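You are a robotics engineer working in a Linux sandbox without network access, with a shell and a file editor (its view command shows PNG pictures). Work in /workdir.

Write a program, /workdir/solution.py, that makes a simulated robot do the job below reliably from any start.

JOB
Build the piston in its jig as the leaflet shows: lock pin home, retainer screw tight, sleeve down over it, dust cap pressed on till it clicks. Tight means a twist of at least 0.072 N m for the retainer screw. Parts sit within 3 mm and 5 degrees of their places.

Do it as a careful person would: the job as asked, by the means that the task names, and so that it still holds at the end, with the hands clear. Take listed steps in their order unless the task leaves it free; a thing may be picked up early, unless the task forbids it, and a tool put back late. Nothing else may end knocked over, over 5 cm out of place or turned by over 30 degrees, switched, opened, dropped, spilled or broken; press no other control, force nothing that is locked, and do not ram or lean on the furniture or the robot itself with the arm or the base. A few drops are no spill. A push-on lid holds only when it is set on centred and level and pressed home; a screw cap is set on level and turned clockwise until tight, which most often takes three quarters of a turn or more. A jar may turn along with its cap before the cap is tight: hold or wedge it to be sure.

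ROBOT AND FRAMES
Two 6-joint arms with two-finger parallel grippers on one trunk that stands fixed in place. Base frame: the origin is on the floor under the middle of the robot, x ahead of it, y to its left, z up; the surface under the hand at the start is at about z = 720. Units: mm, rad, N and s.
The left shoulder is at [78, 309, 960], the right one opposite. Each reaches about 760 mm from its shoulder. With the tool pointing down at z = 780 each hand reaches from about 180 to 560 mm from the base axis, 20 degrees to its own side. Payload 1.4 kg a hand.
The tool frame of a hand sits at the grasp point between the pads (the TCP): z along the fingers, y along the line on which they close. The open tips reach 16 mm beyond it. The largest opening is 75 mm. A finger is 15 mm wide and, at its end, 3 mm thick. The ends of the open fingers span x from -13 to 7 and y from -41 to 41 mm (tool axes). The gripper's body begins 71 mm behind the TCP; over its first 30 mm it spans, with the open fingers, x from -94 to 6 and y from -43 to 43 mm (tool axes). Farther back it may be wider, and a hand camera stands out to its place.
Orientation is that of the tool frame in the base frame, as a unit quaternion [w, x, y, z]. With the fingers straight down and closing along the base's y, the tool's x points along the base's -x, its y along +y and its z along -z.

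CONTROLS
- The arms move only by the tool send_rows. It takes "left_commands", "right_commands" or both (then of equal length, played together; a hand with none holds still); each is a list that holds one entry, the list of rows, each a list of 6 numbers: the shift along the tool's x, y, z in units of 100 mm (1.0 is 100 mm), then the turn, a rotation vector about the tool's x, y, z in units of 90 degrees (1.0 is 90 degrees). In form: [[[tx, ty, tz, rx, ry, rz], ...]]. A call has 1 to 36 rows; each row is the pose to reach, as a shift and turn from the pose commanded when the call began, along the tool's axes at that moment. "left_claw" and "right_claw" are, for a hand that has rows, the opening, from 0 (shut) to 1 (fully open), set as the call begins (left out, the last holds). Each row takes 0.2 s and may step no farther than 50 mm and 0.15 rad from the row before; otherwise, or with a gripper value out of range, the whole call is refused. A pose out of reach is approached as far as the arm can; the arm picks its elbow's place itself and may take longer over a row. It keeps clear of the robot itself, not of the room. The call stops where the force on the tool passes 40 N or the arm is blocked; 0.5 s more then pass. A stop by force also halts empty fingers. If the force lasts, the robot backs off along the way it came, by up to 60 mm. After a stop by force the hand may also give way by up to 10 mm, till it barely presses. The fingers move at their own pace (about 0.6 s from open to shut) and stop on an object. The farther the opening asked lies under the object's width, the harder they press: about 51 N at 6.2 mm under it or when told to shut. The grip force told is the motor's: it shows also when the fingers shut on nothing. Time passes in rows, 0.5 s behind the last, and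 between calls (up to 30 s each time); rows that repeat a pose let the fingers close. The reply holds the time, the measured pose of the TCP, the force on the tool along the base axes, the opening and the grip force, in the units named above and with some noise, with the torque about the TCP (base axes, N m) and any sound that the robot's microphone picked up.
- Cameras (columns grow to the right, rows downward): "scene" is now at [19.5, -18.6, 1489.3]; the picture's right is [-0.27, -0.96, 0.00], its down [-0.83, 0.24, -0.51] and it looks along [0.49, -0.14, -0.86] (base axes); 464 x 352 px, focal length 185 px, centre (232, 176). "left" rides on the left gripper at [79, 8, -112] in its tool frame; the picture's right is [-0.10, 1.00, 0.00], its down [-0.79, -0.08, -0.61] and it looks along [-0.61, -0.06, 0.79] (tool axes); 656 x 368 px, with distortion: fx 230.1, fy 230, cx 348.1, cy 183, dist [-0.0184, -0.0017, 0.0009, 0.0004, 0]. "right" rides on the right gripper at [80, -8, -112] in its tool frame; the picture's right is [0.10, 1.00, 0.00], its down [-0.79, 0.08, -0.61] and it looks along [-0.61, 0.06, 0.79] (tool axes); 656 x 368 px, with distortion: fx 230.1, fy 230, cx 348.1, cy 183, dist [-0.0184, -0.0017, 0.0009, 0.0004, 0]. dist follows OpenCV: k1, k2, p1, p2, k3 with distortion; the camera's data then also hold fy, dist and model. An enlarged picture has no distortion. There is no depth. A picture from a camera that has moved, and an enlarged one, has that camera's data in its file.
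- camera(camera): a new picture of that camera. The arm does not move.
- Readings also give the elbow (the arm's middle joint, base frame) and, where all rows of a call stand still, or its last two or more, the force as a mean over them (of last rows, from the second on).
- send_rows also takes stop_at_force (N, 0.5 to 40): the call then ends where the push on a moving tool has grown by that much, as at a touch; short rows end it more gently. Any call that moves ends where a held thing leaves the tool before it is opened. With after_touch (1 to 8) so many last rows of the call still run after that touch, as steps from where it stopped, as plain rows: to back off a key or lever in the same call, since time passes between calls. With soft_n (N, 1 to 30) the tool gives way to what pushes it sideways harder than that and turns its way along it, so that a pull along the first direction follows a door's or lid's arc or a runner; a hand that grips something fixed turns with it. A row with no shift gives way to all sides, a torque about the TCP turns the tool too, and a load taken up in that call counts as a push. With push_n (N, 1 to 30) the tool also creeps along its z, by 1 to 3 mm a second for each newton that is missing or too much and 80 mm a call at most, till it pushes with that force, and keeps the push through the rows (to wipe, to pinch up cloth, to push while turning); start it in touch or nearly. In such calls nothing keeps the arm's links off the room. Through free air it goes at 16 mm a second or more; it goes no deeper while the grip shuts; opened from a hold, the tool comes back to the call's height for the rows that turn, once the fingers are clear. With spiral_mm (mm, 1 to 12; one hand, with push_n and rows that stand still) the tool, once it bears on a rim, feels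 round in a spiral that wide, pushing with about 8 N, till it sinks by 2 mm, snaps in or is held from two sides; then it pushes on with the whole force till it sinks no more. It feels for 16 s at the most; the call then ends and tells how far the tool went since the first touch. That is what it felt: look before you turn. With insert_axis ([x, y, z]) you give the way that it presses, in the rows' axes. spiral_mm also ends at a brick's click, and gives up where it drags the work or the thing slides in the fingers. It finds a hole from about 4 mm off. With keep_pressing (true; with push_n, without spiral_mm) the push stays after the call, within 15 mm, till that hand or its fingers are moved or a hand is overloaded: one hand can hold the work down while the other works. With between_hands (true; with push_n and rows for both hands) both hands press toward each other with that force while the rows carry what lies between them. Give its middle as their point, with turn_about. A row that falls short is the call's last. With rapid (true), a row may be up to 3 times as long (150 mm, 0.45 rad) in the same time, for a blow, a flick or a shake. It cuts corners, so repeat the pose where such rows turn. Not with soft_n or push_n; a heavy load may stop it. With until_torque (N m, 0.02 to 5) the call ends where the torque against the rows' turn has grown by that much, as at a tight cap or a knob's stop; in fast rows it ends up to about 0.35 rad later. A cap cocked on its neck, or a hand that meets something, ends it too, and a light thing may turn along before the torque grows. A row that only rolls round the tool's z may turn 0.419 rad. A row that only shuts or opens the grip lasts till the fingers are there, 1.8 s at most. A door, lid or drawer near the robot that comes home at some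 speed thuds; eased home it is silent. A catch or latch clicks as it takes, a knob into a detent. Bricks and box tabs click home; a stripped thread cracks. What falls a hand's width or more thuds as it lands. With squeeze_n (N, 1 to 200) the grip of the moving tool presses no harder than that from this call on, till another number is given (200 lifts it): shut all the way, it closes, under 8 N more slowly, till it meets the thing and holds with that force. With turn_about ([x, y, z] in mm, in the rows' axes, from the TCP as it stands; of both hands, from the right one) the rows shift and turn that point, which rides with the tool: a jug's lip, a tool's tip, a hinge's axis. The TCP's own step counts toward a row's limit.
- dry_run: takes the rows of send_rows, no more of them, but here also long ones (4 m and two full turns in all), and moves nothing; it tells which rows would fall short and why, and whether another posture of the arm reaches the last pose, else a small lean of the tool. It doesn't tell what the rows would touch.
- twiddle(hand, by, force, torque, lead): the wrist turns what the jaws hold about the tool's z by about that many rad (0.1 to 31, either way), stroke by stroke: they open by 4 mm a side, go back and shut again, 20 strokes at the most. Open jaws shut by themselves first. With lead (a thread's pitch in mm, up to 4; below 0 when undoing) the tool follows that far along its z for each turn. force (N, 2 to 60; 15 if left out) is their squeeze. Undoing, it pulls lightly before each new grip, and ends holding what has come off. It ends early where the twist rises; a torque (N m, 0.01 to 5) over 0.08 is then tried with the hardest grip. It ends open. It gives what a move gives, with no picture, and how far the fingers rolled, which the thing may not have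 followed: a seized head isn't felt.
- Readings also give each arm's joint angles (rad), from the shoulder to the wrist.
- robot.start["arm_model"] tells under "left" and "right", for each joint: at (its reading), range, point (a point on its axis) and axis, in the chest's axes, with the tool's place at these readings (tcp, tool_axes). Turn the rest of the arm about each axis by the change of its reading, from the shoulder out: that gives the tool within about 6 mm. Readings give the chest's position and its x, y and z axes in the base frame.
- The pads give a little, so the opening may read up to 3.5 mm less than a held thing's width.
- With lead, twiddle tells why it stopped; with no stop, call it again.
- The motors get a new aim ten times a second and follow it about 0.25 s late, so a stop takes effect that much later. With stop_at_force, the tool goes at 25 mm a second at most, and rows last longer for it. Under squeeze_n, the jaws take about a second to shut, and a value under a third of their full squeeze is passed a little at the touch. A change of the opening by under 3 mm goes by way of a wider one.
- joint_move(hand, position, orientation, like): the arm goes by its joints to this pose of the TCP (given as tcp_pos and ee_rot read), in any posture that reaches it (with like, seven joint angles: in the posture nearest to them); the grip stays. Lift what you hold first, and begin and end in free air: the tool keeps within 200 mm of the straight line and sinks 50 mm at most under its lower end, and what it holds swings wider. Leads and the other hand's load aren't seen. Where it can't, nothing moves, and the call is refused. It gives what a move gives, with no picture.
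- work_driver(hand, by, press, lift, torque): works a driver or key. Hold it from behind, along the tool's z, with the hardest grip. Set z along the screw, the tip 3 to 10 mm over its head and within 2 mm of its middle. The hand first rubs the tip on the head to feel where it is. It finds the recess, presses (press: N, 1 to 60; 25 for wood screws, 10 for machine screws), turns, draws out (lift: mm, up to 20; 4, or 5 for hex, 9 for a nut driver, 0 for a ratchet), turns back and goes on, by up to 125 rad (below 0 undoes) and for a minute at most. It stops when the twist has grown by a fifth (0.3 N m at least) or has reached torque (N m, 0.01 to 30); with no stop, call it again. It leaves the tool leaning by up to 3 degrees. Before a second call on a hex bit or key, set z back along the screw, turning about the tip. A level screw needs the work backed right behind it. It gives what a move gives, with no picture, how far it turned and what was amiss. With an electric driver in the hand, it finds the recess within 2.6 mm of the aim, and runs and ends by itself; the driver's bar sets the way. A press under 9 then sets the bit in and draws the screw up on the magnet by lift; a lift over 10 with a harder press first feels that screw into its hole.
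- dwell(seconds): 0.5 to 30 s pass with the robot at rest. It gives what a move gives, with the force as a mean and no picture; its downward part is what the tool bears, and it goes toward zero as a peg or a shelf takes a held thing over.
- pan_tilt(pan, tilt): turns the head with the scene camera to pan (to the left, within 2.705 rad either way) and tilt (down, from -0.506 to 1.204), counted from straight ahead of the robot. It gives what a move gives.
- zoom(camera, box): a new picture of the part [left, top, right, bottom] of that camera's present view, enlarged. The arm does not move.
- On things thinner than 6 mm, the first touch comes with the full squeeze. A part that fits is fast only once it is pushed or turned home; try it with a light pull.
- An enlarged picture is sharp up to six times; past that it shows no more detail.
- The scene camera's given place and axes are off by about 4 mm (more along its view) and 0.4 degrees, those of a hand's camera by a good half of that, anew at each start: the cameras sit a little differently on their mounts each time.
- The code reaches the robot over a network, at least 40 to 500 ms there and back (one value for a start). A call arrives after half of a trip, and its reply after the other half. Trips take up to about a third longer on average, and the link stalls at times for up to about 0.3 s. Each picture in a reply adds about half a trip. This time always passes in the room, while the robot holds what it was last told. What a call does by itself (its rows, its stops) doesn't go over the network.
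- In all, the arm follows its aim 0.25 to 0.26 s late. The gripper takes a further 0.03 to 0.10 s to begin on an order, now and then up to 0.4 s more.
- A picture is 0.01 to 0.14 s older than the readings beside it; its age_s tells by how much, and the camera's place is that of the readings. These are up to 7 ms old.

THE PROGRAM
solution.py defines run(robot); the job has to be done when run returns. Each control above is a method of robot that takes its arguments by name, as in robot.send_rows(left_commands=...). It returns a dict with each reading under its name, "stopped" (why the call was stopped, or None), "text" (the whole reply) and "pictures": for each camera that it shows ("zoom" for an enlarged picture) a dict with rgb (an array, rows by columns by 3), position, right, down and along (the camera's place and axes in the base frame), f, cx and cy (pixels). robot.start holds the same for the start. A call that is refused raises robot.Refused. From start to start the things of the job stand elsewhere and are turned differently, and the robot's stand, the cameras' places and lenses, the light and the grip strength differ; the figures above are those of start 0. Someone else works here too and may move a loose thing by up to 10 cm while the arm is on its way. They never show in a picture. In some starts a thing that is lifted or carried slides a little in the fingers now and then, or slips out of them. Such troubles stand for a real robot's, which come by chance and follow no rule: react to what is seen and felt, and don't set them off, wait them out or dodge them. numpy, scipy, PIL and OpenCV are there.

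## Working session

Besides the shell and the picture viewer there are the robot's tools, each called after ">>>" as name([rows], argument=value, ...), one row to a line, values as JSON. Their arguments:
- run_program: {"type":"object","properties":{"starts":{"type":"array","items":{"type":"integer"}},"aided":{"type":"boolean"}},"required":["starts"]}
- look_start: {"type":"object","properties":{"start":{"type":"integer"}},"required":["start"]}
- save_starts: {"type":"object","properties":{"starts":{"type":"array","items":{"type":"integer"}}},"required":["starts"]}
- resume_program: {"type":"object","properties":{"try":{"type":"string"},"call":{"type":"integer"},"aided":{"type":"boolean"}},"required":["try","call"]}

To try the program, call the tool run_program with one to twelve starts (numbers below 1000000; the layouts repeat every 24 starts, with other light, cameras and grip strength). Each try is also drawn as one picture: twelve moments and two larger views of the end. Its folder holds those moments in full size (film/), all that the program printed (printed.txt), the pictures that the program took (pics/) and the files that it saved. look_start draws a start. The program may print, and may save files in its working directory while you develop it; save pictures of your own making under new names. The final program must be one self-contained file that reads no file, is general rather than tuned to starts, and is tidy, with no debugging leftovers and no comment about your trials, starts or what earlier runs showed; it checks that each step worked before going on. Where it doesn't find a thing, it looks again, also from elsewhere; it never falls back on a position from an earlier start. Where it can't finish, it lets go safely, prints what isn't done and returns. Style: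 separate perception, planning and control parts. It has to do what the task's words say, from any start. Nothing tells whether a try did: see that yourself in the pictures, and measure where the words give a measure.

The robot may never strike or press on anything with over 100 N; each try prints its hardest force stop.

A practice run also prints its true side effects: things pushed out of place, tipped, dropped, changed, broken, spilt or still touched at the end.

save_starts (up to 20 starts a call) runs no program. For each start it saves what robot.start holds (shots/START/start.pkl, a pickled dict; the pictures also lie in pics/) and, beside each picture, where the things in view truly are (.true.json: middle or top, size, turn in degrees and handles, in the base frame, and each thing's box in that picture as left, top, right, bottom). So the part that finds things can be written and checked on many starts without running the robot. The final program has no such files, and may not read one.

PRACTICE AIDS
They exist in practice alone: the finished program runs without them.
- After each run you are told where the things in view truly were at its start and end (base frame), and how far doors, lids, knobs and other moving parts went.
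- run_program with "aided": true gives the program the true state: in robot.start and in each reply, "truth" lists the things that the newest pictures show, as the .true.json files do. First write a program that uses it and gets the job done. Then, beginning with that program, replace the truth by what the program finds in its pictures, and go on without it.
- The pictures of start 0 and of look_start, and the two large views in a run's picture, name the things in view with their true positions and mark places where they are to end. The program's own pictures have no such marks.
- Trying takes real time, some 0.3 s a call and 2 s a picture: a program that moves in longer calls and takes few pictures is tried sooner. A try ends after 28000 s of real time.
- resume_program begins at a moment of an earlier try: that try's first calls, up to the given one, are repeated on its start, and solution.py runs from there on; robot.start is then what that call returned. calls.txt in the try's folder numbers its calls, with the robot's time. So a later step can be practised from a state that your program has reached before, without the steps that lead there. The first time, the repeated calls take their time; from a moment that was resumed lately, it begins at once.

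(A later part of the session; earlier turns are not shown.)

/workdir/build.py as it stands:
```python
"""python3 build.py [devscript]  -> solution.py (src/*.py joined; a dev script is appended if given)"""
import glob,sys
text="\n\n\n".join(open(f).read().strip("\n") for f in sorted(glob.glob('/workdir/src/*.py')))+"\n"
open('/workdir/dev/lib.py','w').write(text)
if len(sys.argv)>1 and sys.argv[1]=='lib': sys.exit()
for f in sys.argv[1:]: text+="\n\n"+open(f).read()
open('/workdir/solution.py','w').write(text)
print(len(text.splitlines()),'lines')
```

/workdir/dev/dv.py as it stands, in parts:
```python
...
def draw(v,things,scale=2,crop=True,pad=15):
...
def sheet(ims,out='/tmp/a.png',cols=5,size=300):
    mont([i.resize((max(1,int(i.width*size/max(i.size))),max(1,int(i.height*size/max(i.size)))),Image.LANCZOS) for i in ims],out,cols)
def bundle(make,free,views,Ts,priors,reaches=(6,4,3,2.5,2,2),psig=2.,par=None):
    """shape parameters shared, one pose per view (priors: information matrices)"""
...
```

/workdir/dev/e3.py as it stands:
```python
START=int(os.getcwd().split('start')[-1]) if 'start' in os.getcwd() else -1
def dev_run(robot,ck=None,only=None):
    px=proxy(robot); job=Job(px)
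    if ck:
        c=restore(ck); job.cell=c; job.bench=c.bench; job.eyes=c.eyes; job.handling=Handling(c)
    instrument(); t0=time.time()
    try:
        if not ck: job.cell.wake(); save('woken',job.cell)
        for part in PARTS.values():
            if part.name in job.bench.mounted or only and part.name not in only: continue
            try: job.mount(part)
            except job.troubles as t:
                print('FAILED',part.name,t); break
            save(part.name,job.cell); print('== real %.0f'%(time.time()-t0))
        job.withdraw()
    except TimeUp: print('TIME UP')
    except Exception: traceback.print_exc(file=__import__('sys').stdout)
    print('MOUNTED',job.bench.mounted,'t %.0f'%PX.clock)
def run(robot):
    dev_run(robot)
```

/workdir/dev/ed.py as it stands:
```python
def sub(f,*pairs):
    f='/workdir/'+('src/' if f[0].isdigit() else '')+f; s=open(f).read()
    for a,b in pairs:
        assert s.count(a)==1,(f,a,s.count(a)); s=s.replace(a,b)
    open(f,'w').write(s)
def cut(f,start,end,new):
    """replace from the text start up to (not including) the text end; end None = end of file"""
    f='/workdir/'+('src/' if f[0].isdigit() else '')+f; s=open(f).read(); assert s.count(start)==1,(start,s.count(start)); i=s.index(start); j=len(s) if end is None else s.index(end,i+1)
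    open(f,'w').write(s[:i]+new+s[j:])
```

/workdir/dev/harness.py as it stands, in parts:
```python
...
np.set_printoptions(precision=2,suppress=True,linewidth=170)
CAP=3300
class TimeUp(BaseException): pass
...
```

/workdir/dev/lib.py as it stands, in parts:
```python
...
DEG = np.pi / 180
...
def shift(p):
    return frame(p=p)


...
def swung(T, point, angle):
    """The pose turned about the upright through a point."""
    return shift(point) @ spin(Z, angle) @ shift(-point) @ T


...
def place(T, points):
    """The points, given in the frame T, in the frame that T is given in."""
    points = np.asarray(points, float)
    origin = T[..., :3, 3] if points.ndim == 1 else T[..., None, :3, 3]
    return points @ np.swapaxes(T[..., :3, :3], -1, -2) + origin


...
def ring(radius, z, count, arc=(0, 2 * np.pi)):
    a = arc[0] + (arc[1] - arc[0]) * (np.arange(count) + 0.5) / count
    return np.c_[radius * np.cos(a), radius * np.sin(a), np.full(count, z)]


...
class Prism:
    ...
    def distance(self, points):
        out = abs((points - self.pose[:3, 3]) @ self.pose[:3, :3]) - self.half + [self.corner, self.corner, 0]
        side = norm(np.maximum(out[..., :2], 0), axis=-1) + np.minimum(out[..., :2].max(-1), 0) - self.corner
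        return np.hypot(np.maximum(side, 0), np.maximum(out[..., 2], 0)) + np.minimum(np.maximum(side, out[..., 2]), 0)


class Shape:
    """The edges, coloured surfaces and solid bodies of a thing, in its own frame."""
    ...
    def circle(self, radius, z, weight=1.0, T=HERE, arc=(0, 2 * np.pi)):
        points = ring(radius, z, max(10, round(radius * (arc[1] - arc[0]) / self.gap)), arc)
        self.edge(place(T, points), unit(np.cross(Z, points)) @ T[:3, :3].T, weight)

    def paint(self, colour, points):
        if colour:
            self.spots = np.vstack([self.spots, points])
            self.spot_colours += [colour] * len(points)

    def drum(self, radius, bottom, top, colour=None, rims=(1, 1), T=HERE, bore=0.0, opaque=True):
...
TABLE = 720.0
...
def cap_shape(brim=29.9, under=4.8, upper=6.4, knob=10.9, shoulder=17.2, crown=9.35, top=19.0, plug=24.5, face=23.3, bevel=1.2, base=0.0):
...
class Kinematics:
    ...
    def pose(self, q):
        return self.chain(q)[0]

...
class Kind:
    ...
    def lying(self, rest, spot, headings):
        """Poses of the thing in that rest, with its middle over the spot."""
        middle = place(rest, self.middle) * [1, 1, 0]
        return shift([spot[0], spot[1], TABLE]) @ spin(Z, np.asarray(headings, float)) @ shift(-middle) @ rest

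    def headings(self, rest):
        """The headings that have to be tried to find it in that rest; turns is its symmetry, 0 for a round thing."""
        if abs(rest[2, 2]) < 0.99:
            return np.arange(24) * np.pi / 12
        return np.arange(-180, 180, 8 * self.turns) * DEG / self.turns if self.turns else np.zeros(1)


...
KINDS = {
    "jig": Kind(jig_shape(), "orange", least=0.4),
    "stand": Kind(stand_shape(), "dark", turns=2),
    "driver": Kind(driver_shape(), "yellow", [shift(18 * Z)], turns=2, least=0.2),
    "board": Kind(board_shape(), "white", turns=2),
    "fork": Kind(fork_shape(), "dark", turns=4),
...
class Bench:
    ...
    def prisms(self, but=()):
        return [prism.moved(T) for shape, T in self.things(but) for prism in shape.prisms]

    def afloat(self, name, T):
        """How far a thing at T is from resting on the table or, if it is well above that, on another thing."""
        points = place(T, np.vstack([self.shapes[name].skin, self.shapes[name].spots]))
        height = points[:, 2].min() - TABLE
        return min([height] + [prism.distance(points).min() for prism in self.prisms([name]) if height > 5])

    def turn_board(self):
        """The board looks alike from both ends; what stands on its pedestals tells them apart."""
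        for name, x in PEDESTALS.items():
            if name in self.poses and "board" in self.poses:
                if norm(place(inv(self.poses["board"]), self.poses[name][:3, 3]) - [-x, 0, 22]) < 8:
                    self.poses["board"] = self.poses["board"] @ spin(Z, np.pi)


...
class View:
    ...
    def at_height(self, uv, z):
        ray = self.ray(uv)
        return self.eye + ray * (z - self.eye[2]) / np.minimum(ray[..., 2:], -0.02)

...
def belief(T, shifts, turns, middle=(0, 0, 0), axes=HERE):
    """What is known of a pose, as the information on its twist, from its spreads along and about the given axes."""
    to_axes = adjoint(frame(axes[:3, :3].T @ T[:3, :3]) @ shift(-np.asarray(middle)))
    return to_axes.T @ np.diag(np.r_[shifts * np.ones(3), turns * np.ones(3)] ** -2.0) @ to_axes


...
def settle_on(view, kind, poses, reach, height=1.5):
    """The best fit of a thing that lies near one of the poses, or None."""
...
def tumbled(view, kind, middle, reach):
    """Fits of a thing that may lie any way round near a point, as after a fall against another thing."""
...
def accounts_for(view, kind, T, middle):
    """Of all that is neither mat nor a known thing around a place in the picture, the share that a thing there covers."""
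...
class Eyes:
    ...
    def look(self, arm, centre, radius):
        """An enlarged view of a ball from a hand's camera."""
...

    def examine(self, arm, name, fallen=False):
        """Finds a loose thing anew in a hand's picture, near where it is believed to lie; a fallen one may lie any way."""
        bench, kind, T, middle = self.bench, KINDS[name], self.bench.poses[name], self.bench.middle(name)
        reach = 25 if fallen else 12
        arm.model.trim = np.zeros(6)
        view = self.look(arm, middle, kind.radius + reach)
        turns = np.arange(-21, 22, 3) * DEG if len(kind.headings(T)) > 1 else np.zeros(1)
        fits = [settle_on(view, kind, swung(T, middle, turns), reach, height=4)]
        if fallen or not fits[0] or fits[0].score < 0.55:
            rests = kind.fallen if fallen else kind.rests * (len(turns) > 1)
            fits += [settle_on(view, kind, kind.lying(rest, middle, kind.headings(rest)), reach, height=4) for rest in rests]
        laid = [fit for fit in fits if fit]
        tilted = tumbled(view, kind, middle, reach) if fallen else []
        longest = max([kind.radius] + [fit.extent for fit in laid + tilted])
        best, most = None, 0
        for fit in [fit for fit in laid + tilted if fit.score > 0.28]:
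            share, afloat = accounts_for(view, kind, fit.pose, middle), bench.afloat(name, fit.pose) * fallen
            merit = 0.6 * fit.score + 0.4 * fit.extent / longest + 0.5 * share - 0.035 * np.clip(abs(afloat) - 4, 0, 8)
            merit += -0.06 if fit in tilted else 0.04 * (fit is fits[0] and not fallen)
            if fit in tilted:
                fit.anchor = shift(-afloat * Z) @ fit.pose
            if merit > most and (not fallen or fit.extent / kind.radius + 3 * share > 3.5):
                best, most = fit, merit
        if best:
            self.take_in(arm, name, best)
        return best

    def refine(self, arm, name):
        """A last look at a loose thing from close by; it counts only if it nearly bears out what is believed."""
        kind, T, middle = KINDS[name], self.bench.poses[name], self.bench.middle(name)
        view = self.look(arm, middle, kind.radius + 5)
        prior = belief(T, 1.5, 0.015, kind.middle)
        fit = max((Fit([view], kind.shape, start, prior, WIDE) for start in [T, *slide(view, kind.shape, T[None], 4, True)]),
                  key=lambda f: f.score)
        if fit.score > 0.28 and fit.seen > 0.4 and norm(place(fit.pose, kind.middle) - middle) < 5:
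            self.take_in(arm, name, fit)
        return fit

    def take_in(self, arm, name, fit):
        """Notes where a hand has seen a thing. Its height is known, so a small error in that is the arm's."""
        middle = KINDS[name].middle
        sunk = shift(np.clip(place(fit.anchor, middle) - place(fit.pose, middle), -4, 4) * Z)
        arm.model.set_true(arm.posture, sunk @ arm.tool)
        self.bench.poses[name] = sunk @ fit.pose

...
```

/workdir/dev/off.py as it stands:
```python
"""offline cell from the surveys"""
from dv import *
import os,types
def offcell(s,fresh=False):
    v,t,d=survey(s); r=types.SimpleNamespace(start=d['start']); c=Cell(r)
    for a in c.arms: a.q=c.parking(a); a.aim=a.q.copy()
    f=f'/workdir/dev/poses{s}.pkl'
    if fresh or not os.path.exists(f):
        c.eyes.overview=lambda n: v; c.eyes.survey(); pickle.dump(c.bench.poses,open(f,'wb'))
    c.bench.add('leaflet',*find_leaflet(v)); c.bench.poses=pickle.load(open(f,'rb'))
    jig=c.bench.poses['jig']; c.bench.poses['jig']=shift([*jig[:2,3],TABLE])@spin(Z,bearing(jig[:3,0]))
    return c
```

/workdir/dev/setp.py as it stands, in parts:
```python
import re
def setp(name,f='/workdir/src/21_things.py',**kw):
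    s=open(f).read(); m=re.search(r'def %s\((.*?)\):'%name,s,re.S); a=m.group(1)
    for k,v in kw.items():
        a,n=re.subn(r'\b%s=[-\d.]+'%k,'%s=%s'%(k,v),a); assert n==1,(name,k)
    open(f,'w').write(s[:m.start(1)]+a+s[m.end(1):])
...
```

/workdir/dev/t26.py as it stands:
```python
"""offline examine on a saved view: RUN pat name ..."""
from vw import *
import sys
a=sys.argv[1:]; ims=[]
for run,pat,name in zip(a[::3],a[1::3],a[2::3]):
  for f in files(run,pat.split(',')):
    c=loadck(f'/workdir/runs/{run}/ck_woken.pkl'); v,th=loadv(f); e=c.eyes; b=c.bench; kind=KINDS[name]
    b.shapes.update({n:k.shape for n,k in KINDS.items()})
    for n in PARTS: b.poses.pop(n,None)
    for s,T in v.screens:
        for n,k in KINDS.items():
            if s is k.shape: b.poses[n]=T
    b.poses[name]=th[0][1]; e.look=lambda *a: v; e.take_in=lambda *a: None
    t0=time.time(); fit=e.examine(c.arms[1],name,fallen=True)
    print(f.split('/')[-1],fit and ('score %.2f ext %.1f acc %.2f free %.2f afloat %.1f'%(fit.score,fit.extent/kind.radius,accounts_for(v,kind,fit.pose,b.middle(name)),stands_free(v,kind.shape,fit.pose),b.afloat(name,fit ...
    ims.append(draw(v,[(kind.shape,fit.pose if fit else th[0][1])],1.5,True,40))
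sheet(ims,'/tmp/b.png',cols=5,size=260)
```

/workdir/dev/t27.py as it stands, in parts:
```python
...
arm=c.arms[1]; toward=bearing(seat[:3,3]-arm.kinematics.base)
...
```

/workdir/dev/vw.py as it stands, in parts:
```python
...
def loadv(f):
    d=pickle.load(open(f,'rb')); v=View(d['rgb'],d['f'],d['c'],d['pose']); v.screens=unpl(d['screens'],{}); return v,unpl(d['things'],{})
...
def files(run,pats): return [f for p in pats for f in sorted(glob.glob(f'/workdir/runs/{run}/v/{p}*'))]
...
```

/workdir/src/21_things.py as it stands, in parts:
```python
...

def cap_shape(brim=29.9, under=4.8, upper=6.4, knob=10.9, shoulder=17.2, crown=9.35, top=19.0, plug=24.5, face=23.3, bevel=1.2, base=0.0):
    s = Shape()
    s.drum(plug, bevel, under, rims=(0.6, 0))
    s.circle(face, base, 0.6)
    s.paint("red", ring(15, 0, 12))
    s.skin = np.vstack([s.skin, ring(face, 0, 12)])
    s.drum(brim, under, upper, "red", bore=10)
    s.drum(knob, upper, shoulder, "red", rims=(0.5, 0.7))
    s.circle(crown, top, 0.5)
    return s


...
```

```bash
cd /workdir/dev; cat > /tmp/e.py <<'EOF'
from ed import *
cut('23_parts.py','    def afloat(self','    def turn_board','''    def gaps(self, name, T):
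        """How far a thing at T is from the table, and how far from the nearest other thing."""
        points = place(T, np.vstack([self.shapes[name].skin, self.shapes[name].spots]))
        return points[:, 2].min() - TABLE, min(prism.distance(points).min() for prism in self.prisms([name]))

''')
cut('32_eyes.py','    def examine(self','    def refine(self','''    def examine(self, arm, name, fallen=False):
        """Finds a loose thing anew in a hand's picture, near where it is believed to lie; a fallen one may lie any way."""
        kind, T, middle = KINDS[name], self.bench.poses[name], self.bench.middle(name)
        reach = 25 if fallen else 12
        arm.model.trim = np.zeros(6)
        view = self.look(arm, middle, kind.radius + reach)
        turns = np.arange(-21, 22, 3) * DEG if len(kind.headings(T)) > 1 else np.zeros(1)
        fits = [] if fallen else [settle_on(view, kind, swung(T, middle, turns), reach, height=4)]
        if fallen or len(turns) > 1 and not (fits[0] and fits[0].score > 0.55):
            fits += [settle_on(view, kind, kind.lying(rest, middle, kind.headings(rest)), reach, height=4)
                     for rest in (kind.fallen if fallen else kind.rests)]
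        fits = [fit for fit in fits if fit and fit.score > 0.28]
        if fallen:
            best = self.likeliest_fall(view, name, fits, tumbled(view, kind, middle, reach))
        else:
            best = max(fits, key=lambda fit: fit.score + 0.04 * (fit is fits[0]), default=None)
        if best:
            self.take_in(arm, name, best)
        return best

    def likeliest_fall(self, view, name, laid, tilted):
        """Of the fits to a fallen thing, the one that explains the most of the picture and is borne by something."""
        kind, best, most = KINDS[name], None, 0
        longest = max([kind.radius] + [fit.extent for fit in laid + tilted])
        for fit in laid + tilted:
            share = accounts_for(view, kind, fit.pose, self.bench.middle(name))
            height, apart = self.bench.gaps(name, fit.pose)
            afloat = height if height < 5 else min(height, apart)
            merit = 0.6 * fit.score + 0.4 * fit.extent / longest + 0.5 * share - 0.035 * np.clip(abs(afloat) - 4, 0, 8)
            if fit in tilted:
                merit -= 0.05 if apart < 6 else 0.14
                fit.anchor = shift(-afloat * Z) @ fit.pose
            if merit > most and fit.score > 0.28 and fit.extent / kind.radius + 3 * share > 3.5:
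                best, most = fit, merit
        return best

''')
sub('dev/t26.py',("afloat %.1f'%","gaps %s'%"),("b.afloat(name,fit.pose)","np.array(b.gaps(name,fit.pose))"))
EOF
python3 - < /tmp/e.py && cd .. && python3 build.py lib && cd dev && cat > t36.py <<'EOF'
from vw import *
import lib
k=KINDS['cap']; V=[];Ts=[];P=[]
for f in files('028_start2',['*c1041_st*','*c1043_ex*','*c1058_st*','*c1060_ex*','*c1098_st*','*c1100_ex*']):
    v,th=loadv(f); mid=place(th[0][1],k.middle); v.screens=[s for s in v.screens if s[0] is not k.shape]
    if '_l.' in f: v.pose=shift(-22*Z)@v.pose; mid=v.at_height(v.size/2,732)
    x=max(tumbled(v,k,mid,25),key=lambda x:x.extent); print(x.extent,x.pose[:3,2],x.pose[:3,3])
    if x.extent>110: V.append(v);Ts.append(x.pose);P.append(belief(x.pose,5,.1,k.middle))
par,Ts=bundle(lib.cap_shape,['plug','face','bevel','base'],V,Ts,P)
sh=lib.cap_shape(**par)
sheet([draw(v,[(sh,T)],2,True,8) for v,T in zip(V,Ts)],cols=3,size=400)
EOF
(python3 t9.py > /tmp/o1.txt 2>&1 &) ; python3 t36.py; python3 t27.py 028_start1 retainer | tail -30; sleep 45; cat /tmp/o1.txt | cut -c1-260
```

```text
235.44302172765205 [-0.06  0.14 -0.99] [463.21 -28.48 742.29]
205.70586971348052 [-0.08  0.11 -0.99] [465.01 -29.1  741.72]
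193.24756855585156 [-0.08  0.12 -0.99] [464.41 -29.19 741.11]
216.02117929061745 [-0.08  0.12 -0.99] [464.42 -28.16 740.79]
217.60095971837876 [-0.1   0.07 -0.99] [461.69 -26.8  747.41]
52.4539065014818 [-0.1   0.04 -0.99] [462.92 -26.72 746.48]
cap_shape plug=24.49, face=23.46, bevel=0.90, base=-0.48 
  sd [0.05 0.06 0.17 0.18] edges [0.73 0.73 0.71 0.72 0.72]
{'leaflet': [793.0, -103.0, 720.0], 'jig': [575.0, -200.0, 720.0], 'stand': [656.0, -449.0, 719.0], 'driver': [654.0, -449.0, 738.0], 'board': [478.0, -419.0, 720.0], 'fork': [635.0, 0.0, 720.0], 'rest': [519.0, -40.0, 720.0], 'cap': [434.0, -25.0, 720.0], 'sleeve': [466.0, 112.0, 720.0], 'screw': [715.0, -294.0, 732.0], 'rod': [576.0, -199.0, 800.0], 'pin': [545.0, -200.0, 753.0], 'seal': [576.0, -200.0, 807.0], 'retainer': [575.0, -200.0, 810.0]}
left       120  110  100   90   80   70   60   50   40   30   20   10    0  -10  -20  -30  -40  -50  -60  -70  -80  -90 -100 -110 -120
right       120  110  100   90   80   70   60   50   40   30   20   10    0  -10  -20  -30  -40  -50  -60  -70  -80  -90 -100 -110 -120
tilt   5      .  3.9    .    .    .    .    .    .    .    .    .    .    .    .    .    .    .    .    .    .    .    .    .  3.9    .
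tilt  15      .    .    .    .    .  3.1  2.1  1.8  1.6  1.5  1.4  1.4  1.4  1.4  1.4  1.5  1.6  1.8  2.1  3.1    .    .    .    .    .
tilt  20      .    .    .    .  3.6  1.9  1.5  1.4  1.3  1.2  1.2  1.1  1.1  1.1  1.2  1.2  1.3  1.4  1.5  1.9  3.6    .    .    .    .
tilt  25      .    .    .    .  2.6  1.7  1.4  1.3  1.2  1.1  1.1  1.1  1.0  1.0  1.1  1.1  1.2  1.3  1.4  1.7  2.5    .    .    .    .
tilt  30      .    .    .    .  2.4  1.7  1.4  1.3  1.2  1.1  1.1  1.0  1.0  1.0  1.1  1.1  1.2  1.3  1.4  1.7  2.4    .    .    .    .
tilt  35      .    .    .    .  2.4  1.7  1.5  1.3  1.2  1.1  1.1  1.0  1.0  1.0  1.1  1.1  1.2  1.3  1.5  1.7  2.4    .    .    .    .
tilt  40      .    .    .    .  2.5  1.8  1.6  1.4  1.3  1.2  1.1  1.1  1.0  1.1  1.1  1.2  1.3  1.4  1.5  1.8  2.5    .    .    .    .
tilt  45      .    .    .    .  2.7  1.9  1.7  1.6  1.4  1.3  1.2  1.1  1.1  1.1  1.2  1.3  1.4  1.6  1.7  1.8  2.7    .    .    .    .
tilt  50      .    .    .    .  3.1  2.1  1.9  1.7  1.6  1.4  1.3  1.2  1.2  1.2  1.2  1.4  1.5  1.7  1.9  2.1  3.0    .    .    .    .
tilt  55      .    .    .    .  3.7  2.4  2.2  1.9  1.7  1.5  1.3  1.3  1.2  1.2  1.3  1.5  1.7  1.9  2.1  2.3  3.7    .    .    .    .
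15 40 {'jig': np.float64(18.2), 'rod': np.float64(7.6), 'seal': np.float64(4.2), 'retainer': np.float64(1.5)} [0.6] [-0.2 -0.3 -2.4]
15 0 {'jig': np.float64(18.2), 'rod': np.float64(7.2), 'seal': np.float64(4.1), 'retainer': np.float64(1.4)} [0.7] [-0.2 -0.3 -2.4]
15 -40 {'jig': np.float64(18.3), 'rod': np.float64(7.1), 'seal': np.float64(4.3), 'retainer': np.float64(1.6)} [0.6] [-0.2 -0.4 -2.2]
25 40 {'jig': np.float64(18.2), 'rod': np.float64(7.3), 'seal': np.float64(4.1), 'retainer': np.float64(1.4)} [0.9] [-0.3 -0.2 -2.6]
25 0 {'jig': np.float64(18.2), 'rod': np.float64(7.1), 'seal': np.float64(4.1), 'retainer': np.float64(1.4)} [1.] [-0.3 -0.2 -2.5]
25 -40 {'jig': np.float64(18.4), 'rod': np.float64(7.1), 'seal': np.float64(4.3), 'retainer': np.float64(1.6)} [0.9] [-0.2 -0.3 -2.3]
35 40 {'jig': np.float64(18.1), 'rod': np.float64(7.1), 'seal': np.float64(4.0), 'retainer': np.float64(1.3)} [1.] [-0.4 -0.1 -2.7]
35 0 {'jig': np.float64(18.1), 'rod': np.float64(7.1), 'seal': np.float64(4.1), 'retainer': np.float64(1.4)} [1.3] [-0.2 -0.1 -2.6]
35 -40 {'jig': np.float64(18.5), 'rod': np.float64(7.2), 'seal': np.float64(4.4), 'retainer': np.float64(1.7)} [0.9] [-0.1 -0.2 -2.3]
45 40 {'jig': np.float64(18.0), 'rod': np.float64(7.0), 'seal': np.float64(3.9), 'retainer': np.float64(1.2)} [0.8] [-0.4  0.1 -2.9]
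45 0 {'jig': np.float64(18.1), 'rod': np.float64(7.1), 'seal': np.float64(4.0), 'retainer': np.float64(1.3)} [1.1] [-0.1  0.1 -2.7]
45 -40 {'jig': np.float64(18.7), 'rod': np.float64(7.4), 'seal': np.float64(4.6), 'retainer': np.float64(1.9)} [0.8] [ 0.  -0.1 -2.2]
55 40 {'jig': np.float64(17.8), 'rod': np.float64(6.8), 'seal': np.float64(3.7), 'retainer': np.float64(1.0)} [0.7] [-0.3  0.3 -3. ]
55 0 {'jig': np.float64(18.0), 'rod': np.float64(7.1), 'seal': np.float64(3.9), 'retainer': np.float64(1.2)} [0.9] [-0.   0.3 -2.7]
55 -40 {'jig': np.float64(18.8), 'rod': np.float64(7.6), 'seal': np.float64(4.8), 'retainer': np.float64(2.1)} [0.6] [ 0.2  0.1 -2. ]
```

```bash
cd /workdir/dev; python3 - <<'EOF'
from ed import *
cut('21_things.py','def cap_shape','    s.paint("red", ring(15','''def cap_shape(brim=29.9, under=4.8, upper=6.4, knob=10.9, shoulder=17.2, crown=9.35, top=19.0, plug=24.5, face=23.45):
    s = Shape()
    s.drum(plug, 0.9, under, rims=(0.6, 0))
    s.circle(face, -0.4, 0.6)
''')
EOF
cat t9.py | head -40; sleep 20; cat /tmp/o1.txt | cut -c1-260
```

```text
from off import *
import sys
def desc(arm,T):
    q=arm.kinematics.solve(T); return 'tilt %d/slope %d slack %.2f'%(np.arccos(-T[2,2])/DEG*np.sign(-T[2,0]),abs(np.arcsin(T[2,1]))/DEG,arm.kinematics.slack(q))
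def plan(c,quiet=False):
    g=c.grasps; b=c.bench; ok=True
    for n,p in PARTS.items():
        for k in range(4):
            t0=time.time()
            try: m=g.choose(p)
            except Trouble as e: print('  ',n,e,b.middle(n).round(),b.poses[n][:3,2],b.poses[n][:3,0]); ok=False; break
            if not quiet or not m.seats or m.cost>9: print('  %-8s %s h%d %s cost %.1f open %d'%(m.part.name,m.arm.side[0],m.part.holds.index(m.hold),'seat' if m.seats else 'LAY ',m.cost,m.opening-m.hold.width),'skew %d'%(m.skew/DEG),'| pick',desc(m.arm,m.tool_on(b.poses[m.part.name])),'| put',desc(m.arm,m.goal@m.grasp),'%.1fs'%(time.time()-t0))
            if m.seats: break
            b.poses[m.part.name]=m.goal
        else: ok=False; print('  ',n,'LOOPS')
        b.poses[n]=b.seat(p)
        if p.push:
            b.poses[n]=p.before(b.seat(p),p.short)
            try: m=g.choose_push(p,b.seat(p))
            except Trouble as e: print('  ',e); ok=False
            b.poses[n]=b.seat(p)
        if n=='screw' and not quiet:
            arm,P=g.choose_stroke(b.seat(p),c.arms,14); S=g.choose_stroke(b.seat(p),[arm],5)[1]; print('  strokes',arm.side,len(P),desc(arm,P[0]),len(S),desc(arm,S[0]))
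        b.mount(p)
    return ok
if __name__=='__main__':
  for s in map(int,sys.argv[1:]):
    print('start',s); plan(offcell(s))
```

```bash
cd /workdir; python3 build.py lib; cd dev; (python3 t9.py 0 1 2 3 4 5 > /tmp/o1.txt 2>&1 & python3 t9.py 6 7 8 9 10 11 > /tmp/o2.txt 2>&1; wait); cat /tmp/o1.txt /tmp/o2.txt | awk '/^start/{printf "\n%s: ",$2; next} /strokes/{printf "[%s %s %s] ",$2,$3,$5; next} /cost/{printf "%s/%s/%s/%s ",$1,$2,$4,$6; next} {printf "!!%s ",$0}'
```

```text
0: rod/r/seat/4.6 pin/l/seat/4.5 seal/r/seat/1.9 retainer/r/seat/2.6 screw/r/seat/2.8 [right 15 4/slope] sleeve/l/seat/4.2 cap/l/seat/3.3 
1: rod/r/seat/3.5 pin/r/LAY/6.9 pin/r/seat/4.2 seal/r/seat/1.9 retainer/r/seat/2.6 screw/r/seat/3.7 [right 15 19/slope] sleeve/r/seat/2.3 cap/r/seat/2.3 
2: rod/r/LAY/7.9 rod/l/seat/4.4 pin/l/LAY/7.0 pin/r/seat/4.0 seal/r/seat/1.9 retainer/r/seat/2.5 screw/r/seat/2.7 [right 15 4/slope] sleeve/l/seat/3.4 cap/r/seat/2.3 
3: rod/l/seat/5.2 pin/l/seat/3.9 seal/r/seat/2.3 retainer/r/seat/3.0 screw/l/seat/2.9 [left 15 19/slope] sleeve/l/seat/1.8 cap/l/seat/2.7 
4: rod/l/LAY/16.4 rod/r/seat/4.3 pin/l/seat/3.8 seal/r/seat/1.9 retainer/r/seat/2.6 screw/r/seat/3.4 [right 15 10/slope] sleeve/l/seat/3.5 cap/r/seat/2.6 
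5: rod/r/seat/7.5 pin/r/seat/3.8 seal/r/seat/2.0 retainer/r/seat/2.7 screw/r/seat/2.9 [right 15 4/slope] sleeve/r/seat/1.8 cap/l/seat/2.9 
6: rod/r/LAY/6.4 rod/l/seat/4.3 pin/r/seat/3.9 seal/r/seat/2.1 retainer/r/seat/2.7 screw/r/seat/3.2 [right 15 4/slope] sleeve/r/seat/1.9 cap/l/seat/2.7 
7: rod/l/LAY/6.4 rod/l/seat/4.4 sleeve/l/LAY/4.0 pin/r/seat/8.0 seal/r/seat/1.9 retainer/r/seat/2.5 screw/r/seat/2.7 [right 15 4/slope] sleeve/r/seat/3.5 cap/r/seat/2.2 
8: rod/l/seat/5.5 pin/r/seat/4.9 seal/r/seat/2.1 retainer/r/seat/2.6 screw/r/seat/2.7 [right 15 10/slope] sleeve/r/seat/2.9 cap/r/seat/2.7 
9: rod/r/LAY/6.9 rod/r/seat/4.3 pin/r/LAY/8.4 pin/r/seat/3.8 seal/r/seat/1.9 retainer/r/seat/2.6 screw/r/seat/2.7 [right 15 10/slope] sleeve/r/seat/2.1 cap/l/seat/3.4 
10: rod/l/seat/4.7 pin/r/seat/8.4 seal/r/seat/2.0 retainer/r/seat/2.7 screw/r/seat/4.3 [right 15 14/slope] sleeve/l/seat/1.9 cap/l/seat/2.7 
11: rod/l/LAY/6.4 rod/r/seat/4.4 pin/r/LAY/10.8 pin/l/seat/4.1 seal/r/seat/1.9 retainer/r/seat/2.7 screw/r/seat/2.7 [right 15 10/slope] sleeve/l/seat/3.4 cap/r/seat/2.7 
```

```bash
cd /workdir; sed -i 's/^CAP=3300/CAP=2600/' dev/harness.py; python3 build.py dev/harness.py dev/e3.py; python3 -c "
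import solution" && rm -rf /tmp/src_030 && cp -r src /tmp/src_030; du -sh runs; df -h /workdir | tail -1
```

```text
2888 lines
5.1G	runs
/dev/vda        252G  6.5G   75G   9% /
```

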